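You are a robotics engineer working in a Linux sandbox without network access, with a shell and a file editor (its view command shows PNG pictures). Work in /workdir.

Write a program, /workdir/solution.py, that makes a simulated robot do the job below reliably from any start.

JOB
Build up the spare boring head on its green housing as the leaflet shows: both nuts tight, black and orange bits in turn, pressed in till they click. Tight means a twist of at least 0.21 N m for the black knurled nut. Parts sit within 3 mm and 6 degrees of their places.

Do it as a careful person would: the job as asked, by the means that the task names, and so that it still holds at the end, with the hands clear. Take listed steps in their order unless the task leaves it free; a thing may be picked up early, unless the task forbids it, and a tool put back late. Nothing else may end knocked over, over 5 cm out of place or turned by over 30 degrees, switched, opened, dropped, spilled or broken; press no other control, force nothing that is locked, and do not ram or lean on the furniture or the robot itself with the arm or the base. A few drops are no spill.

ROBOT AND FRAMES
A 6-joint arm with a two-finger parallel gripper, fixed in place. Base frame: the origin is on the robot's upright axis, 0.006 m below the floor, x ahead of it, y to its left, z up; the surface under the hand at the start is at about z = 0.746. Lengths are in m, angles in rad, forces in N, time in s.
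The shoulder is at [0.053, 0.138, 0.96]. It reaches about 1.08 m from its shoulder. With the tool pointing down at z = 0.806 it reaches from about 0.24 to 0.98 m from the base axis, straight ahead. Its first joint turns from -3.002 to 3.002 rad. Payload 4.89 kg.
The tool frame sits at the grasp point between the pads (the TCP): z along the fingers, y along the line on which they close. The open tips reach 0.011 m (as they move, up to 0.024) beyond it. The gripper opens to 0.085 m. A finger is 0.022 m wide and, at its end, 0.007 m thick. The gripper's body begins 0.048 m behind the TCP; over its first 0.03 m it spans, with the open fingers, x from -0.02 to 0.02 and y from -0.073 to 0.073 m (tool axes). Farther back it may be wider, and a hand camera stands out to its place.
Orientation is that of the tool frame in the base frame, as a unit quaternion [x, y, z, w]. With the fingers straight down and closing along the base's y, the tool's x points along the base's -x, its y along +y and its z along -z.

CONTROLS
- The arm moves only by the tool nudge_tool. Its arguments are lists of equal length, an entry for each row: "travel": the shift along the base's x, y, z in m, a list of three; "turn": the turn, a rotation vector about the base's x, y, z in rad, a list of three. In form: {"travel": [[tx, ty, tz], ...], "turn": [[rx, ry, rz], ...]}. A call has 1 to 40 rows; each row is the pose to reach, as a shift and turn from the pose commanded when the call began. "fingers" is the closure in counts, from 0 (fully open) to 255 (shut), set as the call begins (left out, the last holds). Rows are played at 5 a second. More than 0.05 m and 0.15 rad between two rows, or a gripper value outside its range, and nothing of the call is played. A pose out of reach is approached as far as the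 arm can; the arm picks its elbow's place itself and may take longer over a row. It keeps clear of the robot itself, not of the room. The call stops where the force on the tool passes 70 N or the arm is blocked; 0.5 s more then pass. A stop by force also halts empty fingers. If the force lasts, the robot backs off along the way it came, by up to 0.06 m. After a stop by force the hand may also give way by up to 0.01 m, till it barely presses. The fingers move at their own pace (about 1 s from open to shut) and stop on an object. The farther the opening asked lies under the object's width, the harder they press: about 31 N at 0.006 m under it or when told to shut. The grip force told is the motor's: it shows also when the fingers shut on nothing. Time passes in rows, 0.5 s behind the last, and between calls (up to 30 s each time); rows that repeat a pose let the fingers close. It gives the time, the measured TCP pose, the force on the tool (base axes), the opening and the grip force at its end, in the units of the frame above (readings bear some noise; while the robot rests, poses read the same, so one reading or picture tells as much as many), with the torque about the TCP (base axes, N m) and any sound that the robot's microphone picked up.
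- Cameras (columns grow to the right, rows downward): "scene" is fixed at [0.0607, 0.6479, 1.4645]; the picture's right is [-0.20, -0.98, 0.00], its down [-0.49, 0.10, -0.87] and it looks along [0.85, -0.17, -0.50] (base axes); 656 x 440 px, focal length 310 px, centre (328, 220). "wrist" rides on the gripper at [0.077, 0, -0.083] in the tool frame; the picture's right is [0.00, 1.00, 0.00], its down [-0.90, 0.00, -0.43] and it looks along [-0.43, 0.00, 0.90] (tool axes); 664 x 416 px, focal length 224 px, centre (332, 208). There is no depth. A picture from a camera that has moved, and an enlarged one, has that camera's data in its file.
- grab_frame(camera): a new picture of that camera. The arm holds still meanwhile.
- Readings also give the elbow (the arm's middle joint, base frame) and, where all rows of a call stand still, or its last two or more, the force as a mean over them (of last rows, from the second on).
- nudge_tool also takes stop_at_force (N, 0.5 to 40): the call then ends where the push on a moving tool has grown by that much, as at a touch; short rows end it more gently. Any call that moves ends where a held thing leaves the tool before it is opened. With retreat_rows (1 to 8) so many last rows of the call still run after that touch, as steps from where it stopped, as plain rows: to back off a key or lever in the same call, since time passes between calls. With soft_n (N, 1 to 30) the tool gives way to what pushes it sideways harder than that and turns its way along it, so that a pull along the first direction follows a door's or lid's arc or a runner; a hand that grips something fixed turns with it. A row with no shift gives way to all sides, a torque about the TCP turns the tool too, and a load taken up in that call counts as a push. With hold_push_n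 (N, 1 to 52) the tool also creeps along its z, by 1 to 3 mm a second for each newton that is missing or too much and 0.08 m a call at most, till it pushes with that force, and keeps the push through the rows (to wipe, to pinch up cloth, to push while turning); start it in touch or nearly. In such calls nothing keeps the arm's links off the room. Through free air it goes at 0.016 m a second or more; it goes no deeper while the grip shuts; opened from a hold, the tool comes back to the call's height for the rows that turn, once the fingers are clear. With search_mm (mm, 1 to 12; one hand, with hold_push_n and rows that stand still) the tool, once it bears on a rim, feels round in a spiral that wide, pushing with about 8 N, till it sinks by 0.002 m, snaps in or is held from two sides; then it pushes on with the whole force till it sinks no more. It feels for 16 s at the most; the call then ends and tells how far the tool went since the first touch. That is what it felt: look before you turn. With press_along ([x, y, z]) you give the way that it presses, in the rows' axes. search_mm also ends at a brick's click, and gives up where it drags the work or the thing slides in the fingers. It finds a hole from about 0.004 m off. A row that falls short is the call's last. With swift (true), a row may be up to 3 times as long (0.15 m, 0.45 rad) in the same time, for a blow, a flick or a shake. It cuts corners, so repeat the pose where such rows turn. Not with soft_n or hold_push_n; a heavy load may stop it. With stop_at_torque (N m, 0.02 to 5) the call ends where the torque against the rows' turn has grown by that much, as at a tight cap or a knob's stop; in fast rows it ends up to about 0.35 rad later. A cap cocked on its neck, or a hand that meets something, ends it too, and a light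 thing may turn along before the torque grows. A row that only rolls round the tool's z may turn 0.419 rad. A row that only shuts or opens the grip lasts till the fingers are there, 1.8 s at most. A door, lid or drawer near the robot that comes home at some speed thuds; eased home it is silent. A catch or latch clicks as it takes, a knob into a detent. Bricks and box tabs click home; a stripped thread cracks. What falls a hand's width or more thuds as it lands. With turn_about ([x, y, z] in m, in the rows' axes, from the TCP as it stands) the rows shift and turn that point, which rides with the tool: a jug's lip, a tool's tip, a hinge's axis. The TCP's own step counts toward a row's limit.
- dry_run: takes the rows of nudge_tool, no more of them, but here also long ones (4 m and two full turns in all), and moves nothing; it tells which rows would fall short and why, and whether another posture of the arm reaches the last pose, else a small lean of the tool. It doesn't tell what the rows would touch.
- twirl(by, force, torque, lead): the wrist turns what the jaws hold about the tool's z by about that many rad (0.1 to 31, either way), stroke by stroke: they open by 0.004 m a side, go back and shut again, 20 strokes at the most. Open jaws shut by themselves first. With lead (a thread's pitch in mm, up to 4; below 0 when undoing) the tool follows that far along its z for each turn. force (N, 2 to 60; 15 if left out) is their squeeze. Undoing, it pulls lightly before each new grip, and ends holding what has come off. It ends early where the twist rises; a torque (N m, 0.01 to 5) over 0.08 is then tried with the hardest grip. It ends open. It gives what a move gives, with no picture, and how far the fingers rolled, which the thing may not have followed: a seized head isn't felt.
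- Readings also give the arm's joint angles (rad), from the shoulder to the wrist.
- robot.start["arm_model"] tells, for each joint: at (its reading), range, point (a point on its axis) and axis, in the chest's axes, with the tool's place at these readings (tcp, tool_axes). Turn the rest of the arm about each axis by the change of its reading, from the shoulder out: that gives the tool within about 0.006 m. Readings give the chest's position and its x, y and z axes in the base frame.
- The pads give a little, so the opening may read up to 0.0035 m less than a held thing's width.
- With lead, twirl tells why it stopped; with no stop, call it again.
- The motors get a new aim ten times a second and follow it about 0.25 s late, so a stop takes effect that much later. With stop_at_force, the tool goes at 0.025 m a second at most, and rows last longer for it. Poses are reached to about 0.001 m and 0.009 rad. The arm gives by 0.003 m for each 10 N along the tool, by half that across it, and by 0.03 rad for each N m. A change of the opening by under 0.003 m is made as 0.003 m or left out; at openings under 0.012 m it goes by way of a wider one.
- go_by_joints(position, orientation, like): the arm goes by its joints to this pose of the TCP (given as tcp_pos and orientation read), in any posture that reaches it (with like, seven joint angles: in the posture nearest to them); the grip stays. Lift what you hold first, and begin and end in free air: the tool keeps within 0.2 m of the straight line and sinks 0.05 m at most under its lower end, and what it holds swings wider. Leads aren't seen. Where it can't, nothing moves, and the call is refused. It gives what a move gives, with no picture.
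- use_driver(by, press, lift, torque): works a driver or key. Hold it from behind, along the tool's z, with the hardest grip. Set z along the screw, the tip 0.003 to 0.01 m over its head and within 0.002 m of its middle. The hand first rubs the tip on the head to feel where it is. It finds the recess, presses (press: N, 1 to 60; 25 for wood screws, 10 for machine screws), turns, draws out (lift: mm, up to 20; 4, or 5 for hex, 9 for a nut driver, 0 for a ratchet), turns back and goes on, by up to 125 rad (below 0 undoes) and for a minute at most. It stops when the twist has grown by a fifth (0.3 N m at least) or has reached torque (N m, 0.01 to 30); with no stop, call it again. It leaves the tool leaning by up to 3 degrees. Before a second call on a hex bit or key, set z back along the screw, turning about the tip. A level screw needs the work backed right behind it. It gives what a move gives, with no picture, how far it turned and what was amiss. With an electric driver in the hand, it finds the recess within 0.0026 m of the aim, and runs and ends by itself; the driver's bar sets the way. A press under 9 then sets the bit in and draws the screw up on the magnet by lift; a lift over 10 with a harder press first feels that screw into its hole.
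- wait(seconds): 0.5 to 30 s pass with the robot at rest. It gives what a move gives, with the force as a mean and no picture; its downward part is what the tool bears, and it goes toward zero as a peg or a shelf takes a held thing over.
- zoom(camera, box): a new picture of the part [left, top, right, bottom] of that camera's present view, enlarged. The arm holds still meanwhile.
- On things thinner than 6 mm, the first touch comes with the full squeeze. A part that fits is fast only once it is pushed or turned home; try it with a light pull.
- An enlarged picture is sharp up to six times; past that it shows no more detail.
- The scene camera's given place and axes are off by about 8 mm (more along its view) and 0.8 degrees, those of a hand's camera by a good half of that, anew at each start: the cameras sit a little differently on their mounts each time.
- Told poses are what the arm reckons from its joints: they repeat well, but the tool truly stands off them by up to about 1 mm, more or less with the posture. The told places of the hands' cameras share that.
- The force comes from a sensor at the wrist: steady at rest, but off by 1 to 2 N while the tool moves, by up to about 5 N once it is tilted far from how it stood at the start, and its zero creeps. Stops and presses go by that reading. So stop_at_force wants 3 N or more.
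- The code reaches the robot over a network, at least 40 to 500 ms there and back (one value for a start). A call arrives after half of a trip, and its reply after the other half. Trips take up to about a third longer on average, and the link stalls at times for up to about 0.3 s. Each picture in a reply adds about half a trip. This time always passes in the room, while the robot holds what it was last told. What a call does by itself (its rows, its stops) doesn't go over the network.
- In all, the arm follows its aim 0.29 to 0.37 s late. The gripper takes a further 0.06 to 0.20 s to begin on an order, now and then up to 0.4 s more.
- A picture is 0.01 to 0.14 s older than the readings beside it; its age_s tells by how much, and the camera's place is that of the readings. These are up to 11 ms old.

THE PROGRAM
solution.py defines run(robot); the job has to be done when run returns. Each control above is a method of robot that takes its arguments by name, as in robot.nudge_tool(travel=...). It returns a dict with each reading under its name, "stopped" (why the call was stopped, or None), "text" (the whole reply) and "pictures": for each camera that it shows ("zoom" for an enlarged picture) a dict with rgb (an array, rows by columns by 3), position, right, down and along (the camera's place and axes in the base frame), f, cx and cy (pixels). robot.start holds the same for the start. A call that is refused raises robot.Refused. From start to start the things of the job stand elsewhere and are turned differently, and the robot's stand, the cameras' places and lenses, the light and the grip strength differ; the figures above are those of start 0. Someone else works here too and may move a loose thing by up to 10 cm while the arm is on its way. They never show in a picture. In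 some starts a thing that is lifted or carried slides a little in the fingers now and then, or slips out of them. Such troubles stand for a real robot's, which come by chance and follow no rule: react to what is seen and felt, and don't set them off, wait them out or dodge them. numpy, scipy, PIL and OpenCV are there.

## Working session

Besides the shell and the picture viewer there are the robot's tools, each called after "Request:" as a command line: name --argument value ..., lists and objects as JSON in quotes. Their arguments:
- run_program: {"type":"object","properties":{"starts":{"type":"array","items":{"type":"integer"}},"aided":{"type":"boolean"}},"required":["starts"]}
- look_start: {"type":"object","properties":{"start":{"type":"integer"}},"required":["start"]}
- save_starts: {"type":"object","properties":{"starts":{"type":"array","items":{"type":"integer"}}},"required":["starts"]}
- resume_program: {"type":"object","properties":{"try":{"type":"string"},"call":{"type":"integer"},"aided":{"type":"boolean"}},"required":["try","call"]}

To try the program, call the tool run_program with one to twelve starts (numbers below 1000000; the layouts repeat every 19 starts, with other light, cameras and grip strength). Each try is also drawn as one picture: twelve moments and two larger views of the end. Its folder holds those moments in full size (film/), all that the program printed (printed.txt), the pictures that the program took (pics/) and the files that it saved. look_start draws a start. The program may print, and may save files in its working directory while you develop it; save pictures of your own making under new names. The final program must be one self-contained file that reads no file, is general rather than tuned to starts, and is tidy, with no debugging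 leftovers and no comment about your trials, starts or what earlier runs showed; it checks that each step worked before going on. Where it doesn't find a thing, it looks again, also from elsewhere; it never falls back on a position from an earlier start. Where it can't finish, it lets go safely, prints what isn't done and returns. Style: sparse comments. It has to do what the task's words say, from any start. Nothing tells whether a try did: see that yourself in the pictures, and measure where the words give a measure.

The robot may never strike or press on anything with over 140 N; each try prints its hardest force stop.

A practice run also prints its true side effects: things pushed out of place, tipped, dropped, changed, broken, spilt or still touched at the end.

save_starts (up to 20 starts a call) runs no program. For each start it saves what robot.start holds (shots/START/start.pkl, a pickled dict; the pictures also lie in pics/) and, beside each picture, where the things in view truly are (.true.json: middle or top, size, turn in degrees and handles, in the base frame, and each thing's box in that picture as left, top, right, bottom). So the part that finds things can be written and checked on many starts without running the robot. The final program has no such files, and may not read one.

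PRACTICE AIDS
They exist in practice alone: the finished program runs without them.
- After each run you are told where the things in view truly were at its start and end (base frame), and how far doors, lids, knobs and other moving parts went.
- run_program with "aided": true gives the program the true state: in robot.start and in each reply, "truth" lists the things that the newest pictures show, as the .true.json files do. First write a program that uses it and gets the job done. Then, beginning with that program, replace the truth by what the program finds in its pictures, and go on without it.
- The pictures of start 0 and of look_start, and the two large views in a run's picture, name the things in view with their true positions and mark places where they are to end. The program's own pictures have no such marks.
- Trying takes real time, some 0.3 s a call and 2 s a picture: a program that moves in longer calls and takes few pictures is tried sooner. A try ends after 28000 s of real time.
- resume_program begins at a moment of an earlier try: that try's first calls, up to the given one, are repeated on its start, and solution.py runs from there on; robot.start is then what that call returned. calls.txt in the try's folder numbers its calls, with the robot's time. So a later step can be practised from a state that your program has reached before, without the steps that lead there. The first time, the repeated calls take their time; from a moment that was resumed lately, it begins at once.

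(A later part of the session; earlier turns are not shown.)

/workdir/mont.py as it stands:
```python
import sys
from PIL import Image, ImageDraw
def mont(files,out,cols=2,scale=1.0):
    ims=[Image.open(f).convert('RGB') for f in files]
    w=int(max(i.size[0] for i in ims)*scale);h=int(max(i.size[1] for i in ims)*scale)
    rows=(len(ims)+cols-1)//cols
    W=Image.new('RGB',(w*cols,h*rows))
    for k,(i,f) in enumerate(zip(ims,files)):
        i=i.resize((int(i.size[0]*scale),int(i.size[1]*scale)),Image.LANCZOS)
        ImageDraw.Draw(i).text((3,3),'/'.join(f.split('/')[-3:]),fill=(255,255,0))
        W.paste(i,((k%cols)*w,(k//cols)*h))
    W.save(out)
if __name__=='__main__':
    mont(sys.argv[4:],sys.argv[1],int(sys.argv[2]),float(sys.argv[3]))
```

Request:
run_program --starts '[9,12,15,1]' --aided true

```text
start 9: the program ran to its end; ended at 102 s after 111 calls; force stops 0; side effects: none; picture: runs/009_start9/film.png
truly, at the start (base frame, m): geared spindle middle [0.616, 0.254, 0.769], turned 64.0 degrees; geared spindle middle [0.406, 0.633, 0.769], turned 110.0 degrees; geared spindle middle [0.668, 0.534, 0.752], turned -78.0 degrees; geared spindle middle [0.559, 0.424, 0.769], turned -53.0 degrees; geared spindle middle [0.369, 0.571, 0.769], turned 121.0 degrees; head cover middle [0.38, 0.267, 0.755], turned -83.0 degrees; bronze bush middle [0.622, 0.132, 0.743], turned -144.0 degrees; bronze bush middle [0.363, 0.08, 0.743], turned -112.0 degrees; bronze bush middle [0.37, -0.028, 0.743], turned 60.0 degrees; bronze bush middle [0.77, 0.025, 0.743], turned 86.0 degrees; bronze bush middle [0.456, 0.253, 0.743], turned -83.0 degrees; black knurled nut middle [0.601, 0.628, 0.742], turned 72.0 degrees; black knurled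 nut middle [0.308, 0.523, 0.742], turned 75.0 degrees; black boring bit middle [0.418, 0.06, 0.776], turned -83.0 degrees; orange boring bit middle [0.561, 0.077, 0.776], turned -83.0 degrees; black boring bit middle [0.466, 0.066, 0.776], turned -83.0 degrees
truly, at the end (base frame, m): geared spindle middle [0.616, 0.254, 0.769], turned 64.0 degrees; geared spindle middle [0.406, 0.633, 0.769], turned 110.0 degrees; geared spindle middle [0.668, 0.534, 0.752], turned -78.0 degrees; geared spindle middle [0.559, 0.424, 0.769], turned -53.0 degrees; geared spindle middle [0.369, 0.571, 0.769], turned 121.0 degrees; head cover middle [0.38, 0.267, 0.755], turned -83.0 degrees; bronze bush middle [0.622, 0.132, 0.743], turned -144.0 degrees; bronze bush middle [0.363, 0.08, 0.743], turned -112.0 degrees; bronze bush middle [0.37, -0.028, 0.743], turned 60.0 degrees; bronze bush middle [0.77, 0.025, 0.743], turned 86.0 degrees; bronze bush middle [0.456, 0.253, 0.743], turned -83.0 degrees; black knurled nut middle [0.601, 0.628, 0.742], turned 72.0 degrees; black knurled nut middle [0.308, 0.523, 0.742], turned 75.0 degrees; black boring bit middle [0.418, 0.06, 0.776], turned -83.0 degrees; orange boring bit middle [0.561, 0.077, 0.776], turned -83.0 degrees; black boring bit middle [0.466, 0.066, 0.776], turned -83.0 degrees
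calls 111 time 102.0 cpu 3

start 12: the program ran to its end; ended at 161 s after 128 calls; force stops 0; side effects: none; picture: runs/009_start12/film.png
truly, at the start (base frame, m): geared spindle middle [0.174, 0.621, 0.776], turned 153.0 degrees; geared spindle middle [0.087, 0.304, 0.776], turned -157.0 degrees; geared spindle middle [0.439, 0.482, 0.776], turned 120.0 degrees; geared spindle middle [0.156, 0.25, 0.776], turned -119.0 degrees; geared spindle middle [0.548, 0.58, 0.776], turned 170.0 degrees; head cover middle [0.467, 0.304, 0.762], turned 3.0 degrees; bronze bush middle [0.685, 0.608, 0.75], turned 121.0 degrees; bronze bush middle [0.664, 0.261, 0.75], turned -11.0 degrees; bronze bush middle [0.561, 0.239, 0.75], turned -170.0 degrees; bronze bush middle [0.801, 0.552, 0.75], turned -111.0 degrees; bronze bush middle [0.55, 0.525, 0.75], turned -39.0 degrees; black knurled nut middle [0.117, 0.533, 0.749], turned 62.0 degrees; black knurled nut middle [0.436, 0.543, 0.749], turned -10.0 degrees; black boring bit middle [0.676, 0.33, 0.783], turned 3.0 degrees; orange boring bit middle [0.668, 0.473, 0.783], turned 3.0 degrees; black boring bit middle [0.674, 0.378, 0.783], turned 3.0 degrees
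truly, at the end (base frame, m): geared spindle middle [0.174, 0.621, 0.776], turned 153.0 degrees; geared spindle middle [0.087, 0.304, 0.776], turned -157.0 degrees; geared spindle middle [0.439, 0.482, 0.776], turned 120.0 degrees; geared spindle middle [0.156, 0.25, 0.776], turned -119.0 degrees; geared spindle middle [0.548, 0.58, 0.776], turned 170.0 degrees; head cover middle [0.467, 0.304, 0.762], turned 3.0 degrees; bronze bush middle [0.685, 0.608, 0.75], turned 121.0 degrees; bronze bush middle [0.664, 0.261, 0.75], turned -11.0 degrees; bronze bush middle [0.561, 0.239, 0.75], turned -170.0 degrees; bronze bush middle [0.801, 0.552, 0.75], turned -111.0 degrees; bronze bush middle [0.55, 0.525, 0.75], turned -39.0 degrees; black knurled nut middle [0.117, 0.533, 0.749], turned 62.0 degrees; black knurled nut middle [0.436, 0.543, 0.749], turned -10.0 degrees; black boring bit middle [0.676, 0.33, 0.783], turned 3.0 degrees; orange boring bit middle [0.668, 0.473, 0.783], turned 3.0 degrees; black boring bit middle [0.674, 0.378, 0.783], turned 3.0 degrees
calls 128 time 159.8 cpu 3

start 15: the program ran to its end; ended at 88 s after 111 calls; force stops 0; side effects: none; picture: runs/009_start15/film.png
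truly, at the start (base frame, m): geared spindle middle [0.538, 0.657, 0.779], turned 178.0 degrees; geared spindle middle [0.665, 0.535, 0.767], turned -147.0 degrees; geared spindle middle [0.827, 0.404, 0.779], turned 172.0 degrees; geared spindle middle [0.783, 0.298, 0.779], turned -164.0 degrees; geared spindle middle [0.778, 0.458, 0.779], turned -174.0 degrees; head cover middle [0.563, 0.364, 0.765], turned -86.0 degrees; bronze bush middle [0.708, 0.056, 0.753], turned -15.0 degrees; bronze bush middle [0.548, 0.036, 0.753], turned 151.0 degrees; bronze bush middle [0.851, 0.24, 0.753], turned 142.0 degrees; bronze bush middle [0.633, 0.352, 0.753], turned -148.0 degrees; bronze bush middle [0.786, 0.243, 0.753], turned 51.0 degrees; black knurled nut middle [0.57, 0.74, 0.752], turned 122.0 degrees; black knurled nut middle [0.833, 0.486, 0.752], turned -156.0 degrees; black boring bit middle [0.593, 0.156, 0.786], turned -86.0 degrees; orange boring bit middle [0.737, 0.167, 0.786], turned -86.0 degrees; black boring bit middle [0.641, 0.16, 0.786], turned -86.0 degrees
truly, at the end (base frame, m): geared spindle middle [0.538, 0.657, 0.779], turned 178.0 degrees; geared spindle middle [0.665, 0.535, 0.767], turned -147.0 degrees; geared spindle middle [0.827, 0.404, 0.779], turned 172.0 degrees; geared spindle middle [0.783, 0.298, 0.779], turned -164.0 degrees; geared spindle middle [0.778, 0.458, 0.779], turned -174.0 degrees; head cover middle [0.563, 0.364, 0.765], turned -86.0 degrees; bronze bush middle [0.708, 0.056, 0.753], turned -15.0 degrees; bronze bush middle [0.548, 0.036, 0.753], turned 151.0 degrees; bronze bush middle [0.851, 0.24, 0.753], turned 142.0 degrees; bronze bush middle [0.633, 0.352, 0.753], turned -148.0 degrees; bronze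 bush middle [0.786, 0.243, 0.753], turned 51.0 degrees; black knurled nut middle [0.57, 0.74, 0.752], turned 122.0 degrees; black knurled nut middle [0.833, 0.486, 0.752], turned -156.0 degrees; black boring bit middle [0.593, 0.156, 0.786], turned -86.0 degrees; orange boring bit middle [0.737, 0.167, 0.786], turned -86.0 degrees; black boring bit middle [0.641, 0.16, 0.786], turned -86.0 degrees
calls 111 time 87.5 cpu 3

start 1: the program ran to its end; ended at 80 s after 105 calls; force stops 0; side effects: none; picture: runs/009_start1/film.png
truly, at the start (base frame, m): geared spindle middle [0.621, 0.449, 0.783], turned -81.0 degrees; geared spindle middle [0.813, 0.541, 0.783], turned 16.0 degrees; geared spindle middle [0.647, 0.723, 0.783], turned -128.0 degrees; geared spindle middle [0.723, 0.757, 0.783], turned 130.0 degrees; geared spindle middle [0.538, 0.758, 0.783], turned 74.0 degrees; head cover middle [0.566, 0.429, 0.769], turned -86.0 degrees; bronze bush middle [0.817, 0.307, 0.757], turned -153.0 degrees; bronze bush middle [0.647, 0.39, 0.758], turned -166.0 degrees; bronze bush middle [0.651, 0.307, 0.757], turned 50.0 degrees; bronze bush middle [0.792, 0.133, 0.757], turned 171.0 degrees; bronze bush middle [0.777, 0.373, 0.757], turned -79.0 degrees; black knurled nut middle [0.491, 0.586, 0.757], turned -175.0 degrees; black knurled nut middle [0.817, 0.437, 0.757], turned -167.0 degrees; black boring bit middle [0.596, 0.221, 0.79], turned -86.0 degrees; orange boring bit middle [0.74, 0.232, 0.79], turned -86.0 degrees; black boring bit middle [0.644, 0.224, 0.79], turned -86.0 degrees
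truly, at the end (base frame, m): geared spindle middle [0.621, 0.449, 0.783], turned -81.0 degrees; geared spindle middle [0.813, 0.541, 0.783], turned 16.0 degrees; geared spindle middle [0.647, 0.723, 0.783], turned -128.0 degrees; geared spindle middle [0.723, 0.757, 0.783], turned 130.0 degrees; geared spindle middle [0.538, 0.758, 0.783], turned 74.0 degrees; head cover middle [0.566, 0.429, 0.769], turned -86.0 degrees; bronze bush middle [0.817, 0.307, 0.757], turned -153.0 degrees; bronze bush middle [0.647, 0.39, 0.758], turned -166.0 degrees; bronze bush middle [0.651, 0.307, 0.757], turned 50.0 degrees; bronze bush middle [0.792, 0.133, 0.757], turned 171.0 degrees; bronze bush middle [0.777, 0.373, 0.757], turned -79.0 degrees; black knurled nut middle [0.491, 0.586, 0.757], turned -175.0 degrees; black knurled nut middle [0.817, 0.437, 0.757], turned -167.0 degrees; black boring bit middle [0.596, 0.221, 0.79], turned -86.0 degrees; orange boring bit middle [0.74, 0.232, 0.79], turned -86.0 degrees; black boring bit middle [0.644, 0.224, 0.79], turned -86.0 degrees
calls 105 time 79.6 cpu 3
```

```bash
cd /workdir; for s in 9 12 15 1; do cat runs/009_start$s/dbg.txt; done; python3 mont.py a.png 4 0.72 $(ls runs/009_start15/pics/*zoom.png | head -20)
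```

```text
[0 0s] scene 0.7352 [ 0.5105  0.2814  0.743  -1.456 ]
[2 3s] wrist 0.6468 [ 0.5105  0.2814  0.743  -1.456 ]
[3 3s] 5 [-4.  0. -8.] [ 0.5119  0.2849  0.7353 -1.4581] [ 0.0037  2.0048 -4.3325 -0.5534 -0.3098 -0.147 ] 0.0115
[6 6s] 5 [0. 0. 0.] [ 0.5126  0.2839  0.7354 -1.4587] [ 0.0022  1.9695 -4.2774 -2.0923 -3.0896  0.1679] 0.0111
[9 8s] 5 [0. 1. 0.] [ 0.5095  0.2837  0.7338 -1.4604] [ 0.017  -1.4777 -4.1534 -2.03   -2.9704  2.0258] 0.017
[12 12s] 5 [0. 1. 0.] [ 0.5103  0.2828  0.7338 -1.4609] [-1.0619 -0.8637 -4.0104 -1.9087 -2.9803  2.5596] 0.0258
[15 16s] 5 [ 0. -1.  0.] [ 0.51    0.2825  0.7334 -1.4603] [-1.3792 -0.9554 -3.5837 -1.083  -2.6773  2.2708] 0.0846
[18 18s] 4 [0. 0. 0.] [ 0.5101  0.2825  0.7334 -1.4642] [-1.4647 -0.8287 -3.6015 -0.8199 -3.0195  6.1747] 0.0974
[21 23s] 5 [0. 0. 0.] [ 0.5101  0.2825  0.7334 -1.4626] [-1.4454 -0.8213 -3.46   -0.7497 -2.8635  4.3858] 0.0982
[24 27s] 5 [0. 0. 0.] [ 0.5101  0.2825  0.7333 -1.4626] [-1.4441 -0.8468 -3.4781 -0.758  -2.795   4.5958] 0.0974
[27 29s] 4 [0. 0. 0.] [ 0.5101  0.2825  0.7333 -1.4615] [-1.4168 -0.8766 -3.398  -0.8317 -2.6896  3.4843] 0.1005
[0 0s] scene 0.7533 [0.4543 0.4359 0.743  0.052 ]
[2 4s] wrist 0.7736 [0.4663 0.4365 0.743  0.052 ]
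[3 4s] 5 [-2. -2.  0.] [0.4642 0.4351 0.7416 0.0497] [-0.002   0.3733 -0.7914 -0.0989 -0.5756 -0.2713] 0.0104
[6 9s] 5 [0. 0. 0.] [0.4638 0.4344 0.7415 0.0501] [ 0.0215  0.4401 -0.8401  1.9406  0.6892 -0.7381] 0.015
[9 13s] 5 [0. 1. 0.] [0.4637 0.4339 0.7403 0.0482] [ 0.0233 -0.4549 -0.0346  1.7753  0.8331  0.8988] 0.0224
[12 18s] 5 [ 0. -2.  0.] [0.461  0.4331 0.7404 0.0488] [ 2.8024 -1.1579 -0.1949  1.6924  0.7781  0.4009] 0.031
[15 23s] 5 [-1.  0.  0.] [0.4611 0.4335 0.7405 0.0488] [ 2.9071 -0.7814 -0.3045  1.5081  0.2519  0.3903] 0.1011
[18 28s] 4 [-1.  0.  0.] [0.4611 0.4336 0.7404 0.0466] [ 2.8649 -0.6633 -0.2534  1.7404  0.1122  2.6412] 0.1085
[21 34s] 5 [0. 0. 0.] [0.461  0.4335 0.7405 0.0454] [ 2.8293 -0.8852 -0.3655  1.0092  0.3271  3.8168] 0.1125
[24 39s] 5 [0. 0. 0.] [0.461  0.4336 0.7406 0.0456] [ 2.903  -0.8802 -0.3164  0.8885  0.1311  3.5298] 0.1108
[27 43s] 4 [ 0. -1.  0.] [0.461  0.4336 0.7405 0.0494] [ 3.02   -0.7598 -0.2759  1.2994  0.1813 -0.3286] 0.1249
[0 0s] scene 0.7581 [ 0.6865  0.3759  0.743  -1.508 ]
[2 4s] wrist 0.7738 [ 0.6865  0.3759  0.743  -1.508 ]
[3 4s] 5 [0. 0. 8.] [ 0.6863  0.3757  0.7485 -1.4868] [ 0.0112 -1.4919  3.1356  0.387  -0.8072 -0.3896] 0.0154
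[6 6s] 5 [0. 1. 0.] [ 0.6883  0.3746  0.7487 -1.4882] [ 0.3163 -0.6167  3.7232 -2.3392 -5.2921  0.6049] 0.0137
[9 8s] 5 [-1.  2.  0.] [ 0.693   0.3712  0.7469 -1.4864] [-3.473   2.3157  7.4161 -2.929  -4.8548 -1.4841] 0.0316
[12 11s] 5 [-1. -2.  0.] [ 0.6924  0.3742  0.7442 -1.4969] [-1.079   1.0215  9.9027 -2.4538 -4.3427  9.2087] 0.0583
[15 14s] 5 [0. 0. 0.] [ 0.6929  0.3739  0.7443 -1.4962] [-0.9231  1.6043  9.9659 -1.9328 -5.6127  7.802 ] 0.099
[18 16s] 4 [ 0. -1.  0.] [ 0.693   0.3739  0.7441 -1.4963] [-0.7797  1.7681 10.1391 -1.4802 -5.8797  8.0429] 0.1172
[21 21s] 5 [1. 0. 0.] [ 0.6931  0.3738  0.744  -1.4961] [-0.5936  1.9646 10.2436 -1.022  -6.7345  7.8654] 0.1203
[24 24s] 5 [0. 0. 0.] [ 0.6931  0.3738  0.744  -1.497 ] [-0.4849  1.9725 10.2869 -1.1946 -7.1895  8.4307] 0.1219
[27 27s] 4 [0. 0. 0.] [ 0.6931  0.3738  0.744  -1.4953] [-0.4319  1.9439 10.2516 -1.3446 -7.1249  6.7962] 0.1194
[0 0s] scene 0.7617 [ 0.7074  0.4254  0.743  -1.508 ]
[2 3s] wrist 0.7314 [ 0.6943  0.4426  0.743  -1.508 ]
[3 3s] 5 [ 2. -2. 16.] [ 0.6922  0.4398  0.7517 -1.5   ] [-0.0047 -2.2722  4.8742  0.5204 -1.6919 -0.8074] 0.0148
[6 5s] 5 [0. 0. 0.] [ 0.6929  0.4386  0.7517 -1.5017] [ 0.0173 -1.7228  5.1122  0.5323 -5.4561  0.1416] 0.0128
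[9 8s] 5 [-1.  2.  0.] [ 0.6963  0.4361  0.7495 -1.5024] [-2.8024  0.2073  8.2901  0.4216 -5.1627  1.0621] 0.0239
[12 10s] 5 [-1. -2.  0.] [ 0.696   0.4381  0.7477 -1.5095] [-1.0776 -0.3825 10.0826  1.6273 -5.4404  8.11  ] 0.028
[15 13s] 5 [0. 0. 0.] [ 0.6961  0.4377  0.7476 -1.5111] [-1.3289  0.1258 10.3291  3.246  -6.2251  9.7545] 0.071
[18 16s] 4 [ 0. -1.  0.] [ 0.696   0.4377  0.7477 -1.5067] [-1.3906 -0.1082 10.2955  2.5148 -5.3699  5.3708] 0.0937
[21 20s] 5 [0. 0. 0.] [ 0.696   0.4378  0.7477 -1.5058] [-1.5013 -0.3788 10.2476  1.7248 -4.5206  4.5124] 0.1042
[24 24s] 5 [0. 0. 0.] [ 0.6959  0.4378  0.7477 -1.5059] [-1.6418 -0.3768 10.2438  1.9709 -4.1663  4.7584] 0.1113
[27 27s] 4 [0. 0. 0.] [ 0.696   0.4378  0.7477 -1.5036] [-1.5931 -0.4852 10.2911  1.5018 -3.9127  2.3996] 0.1152
```

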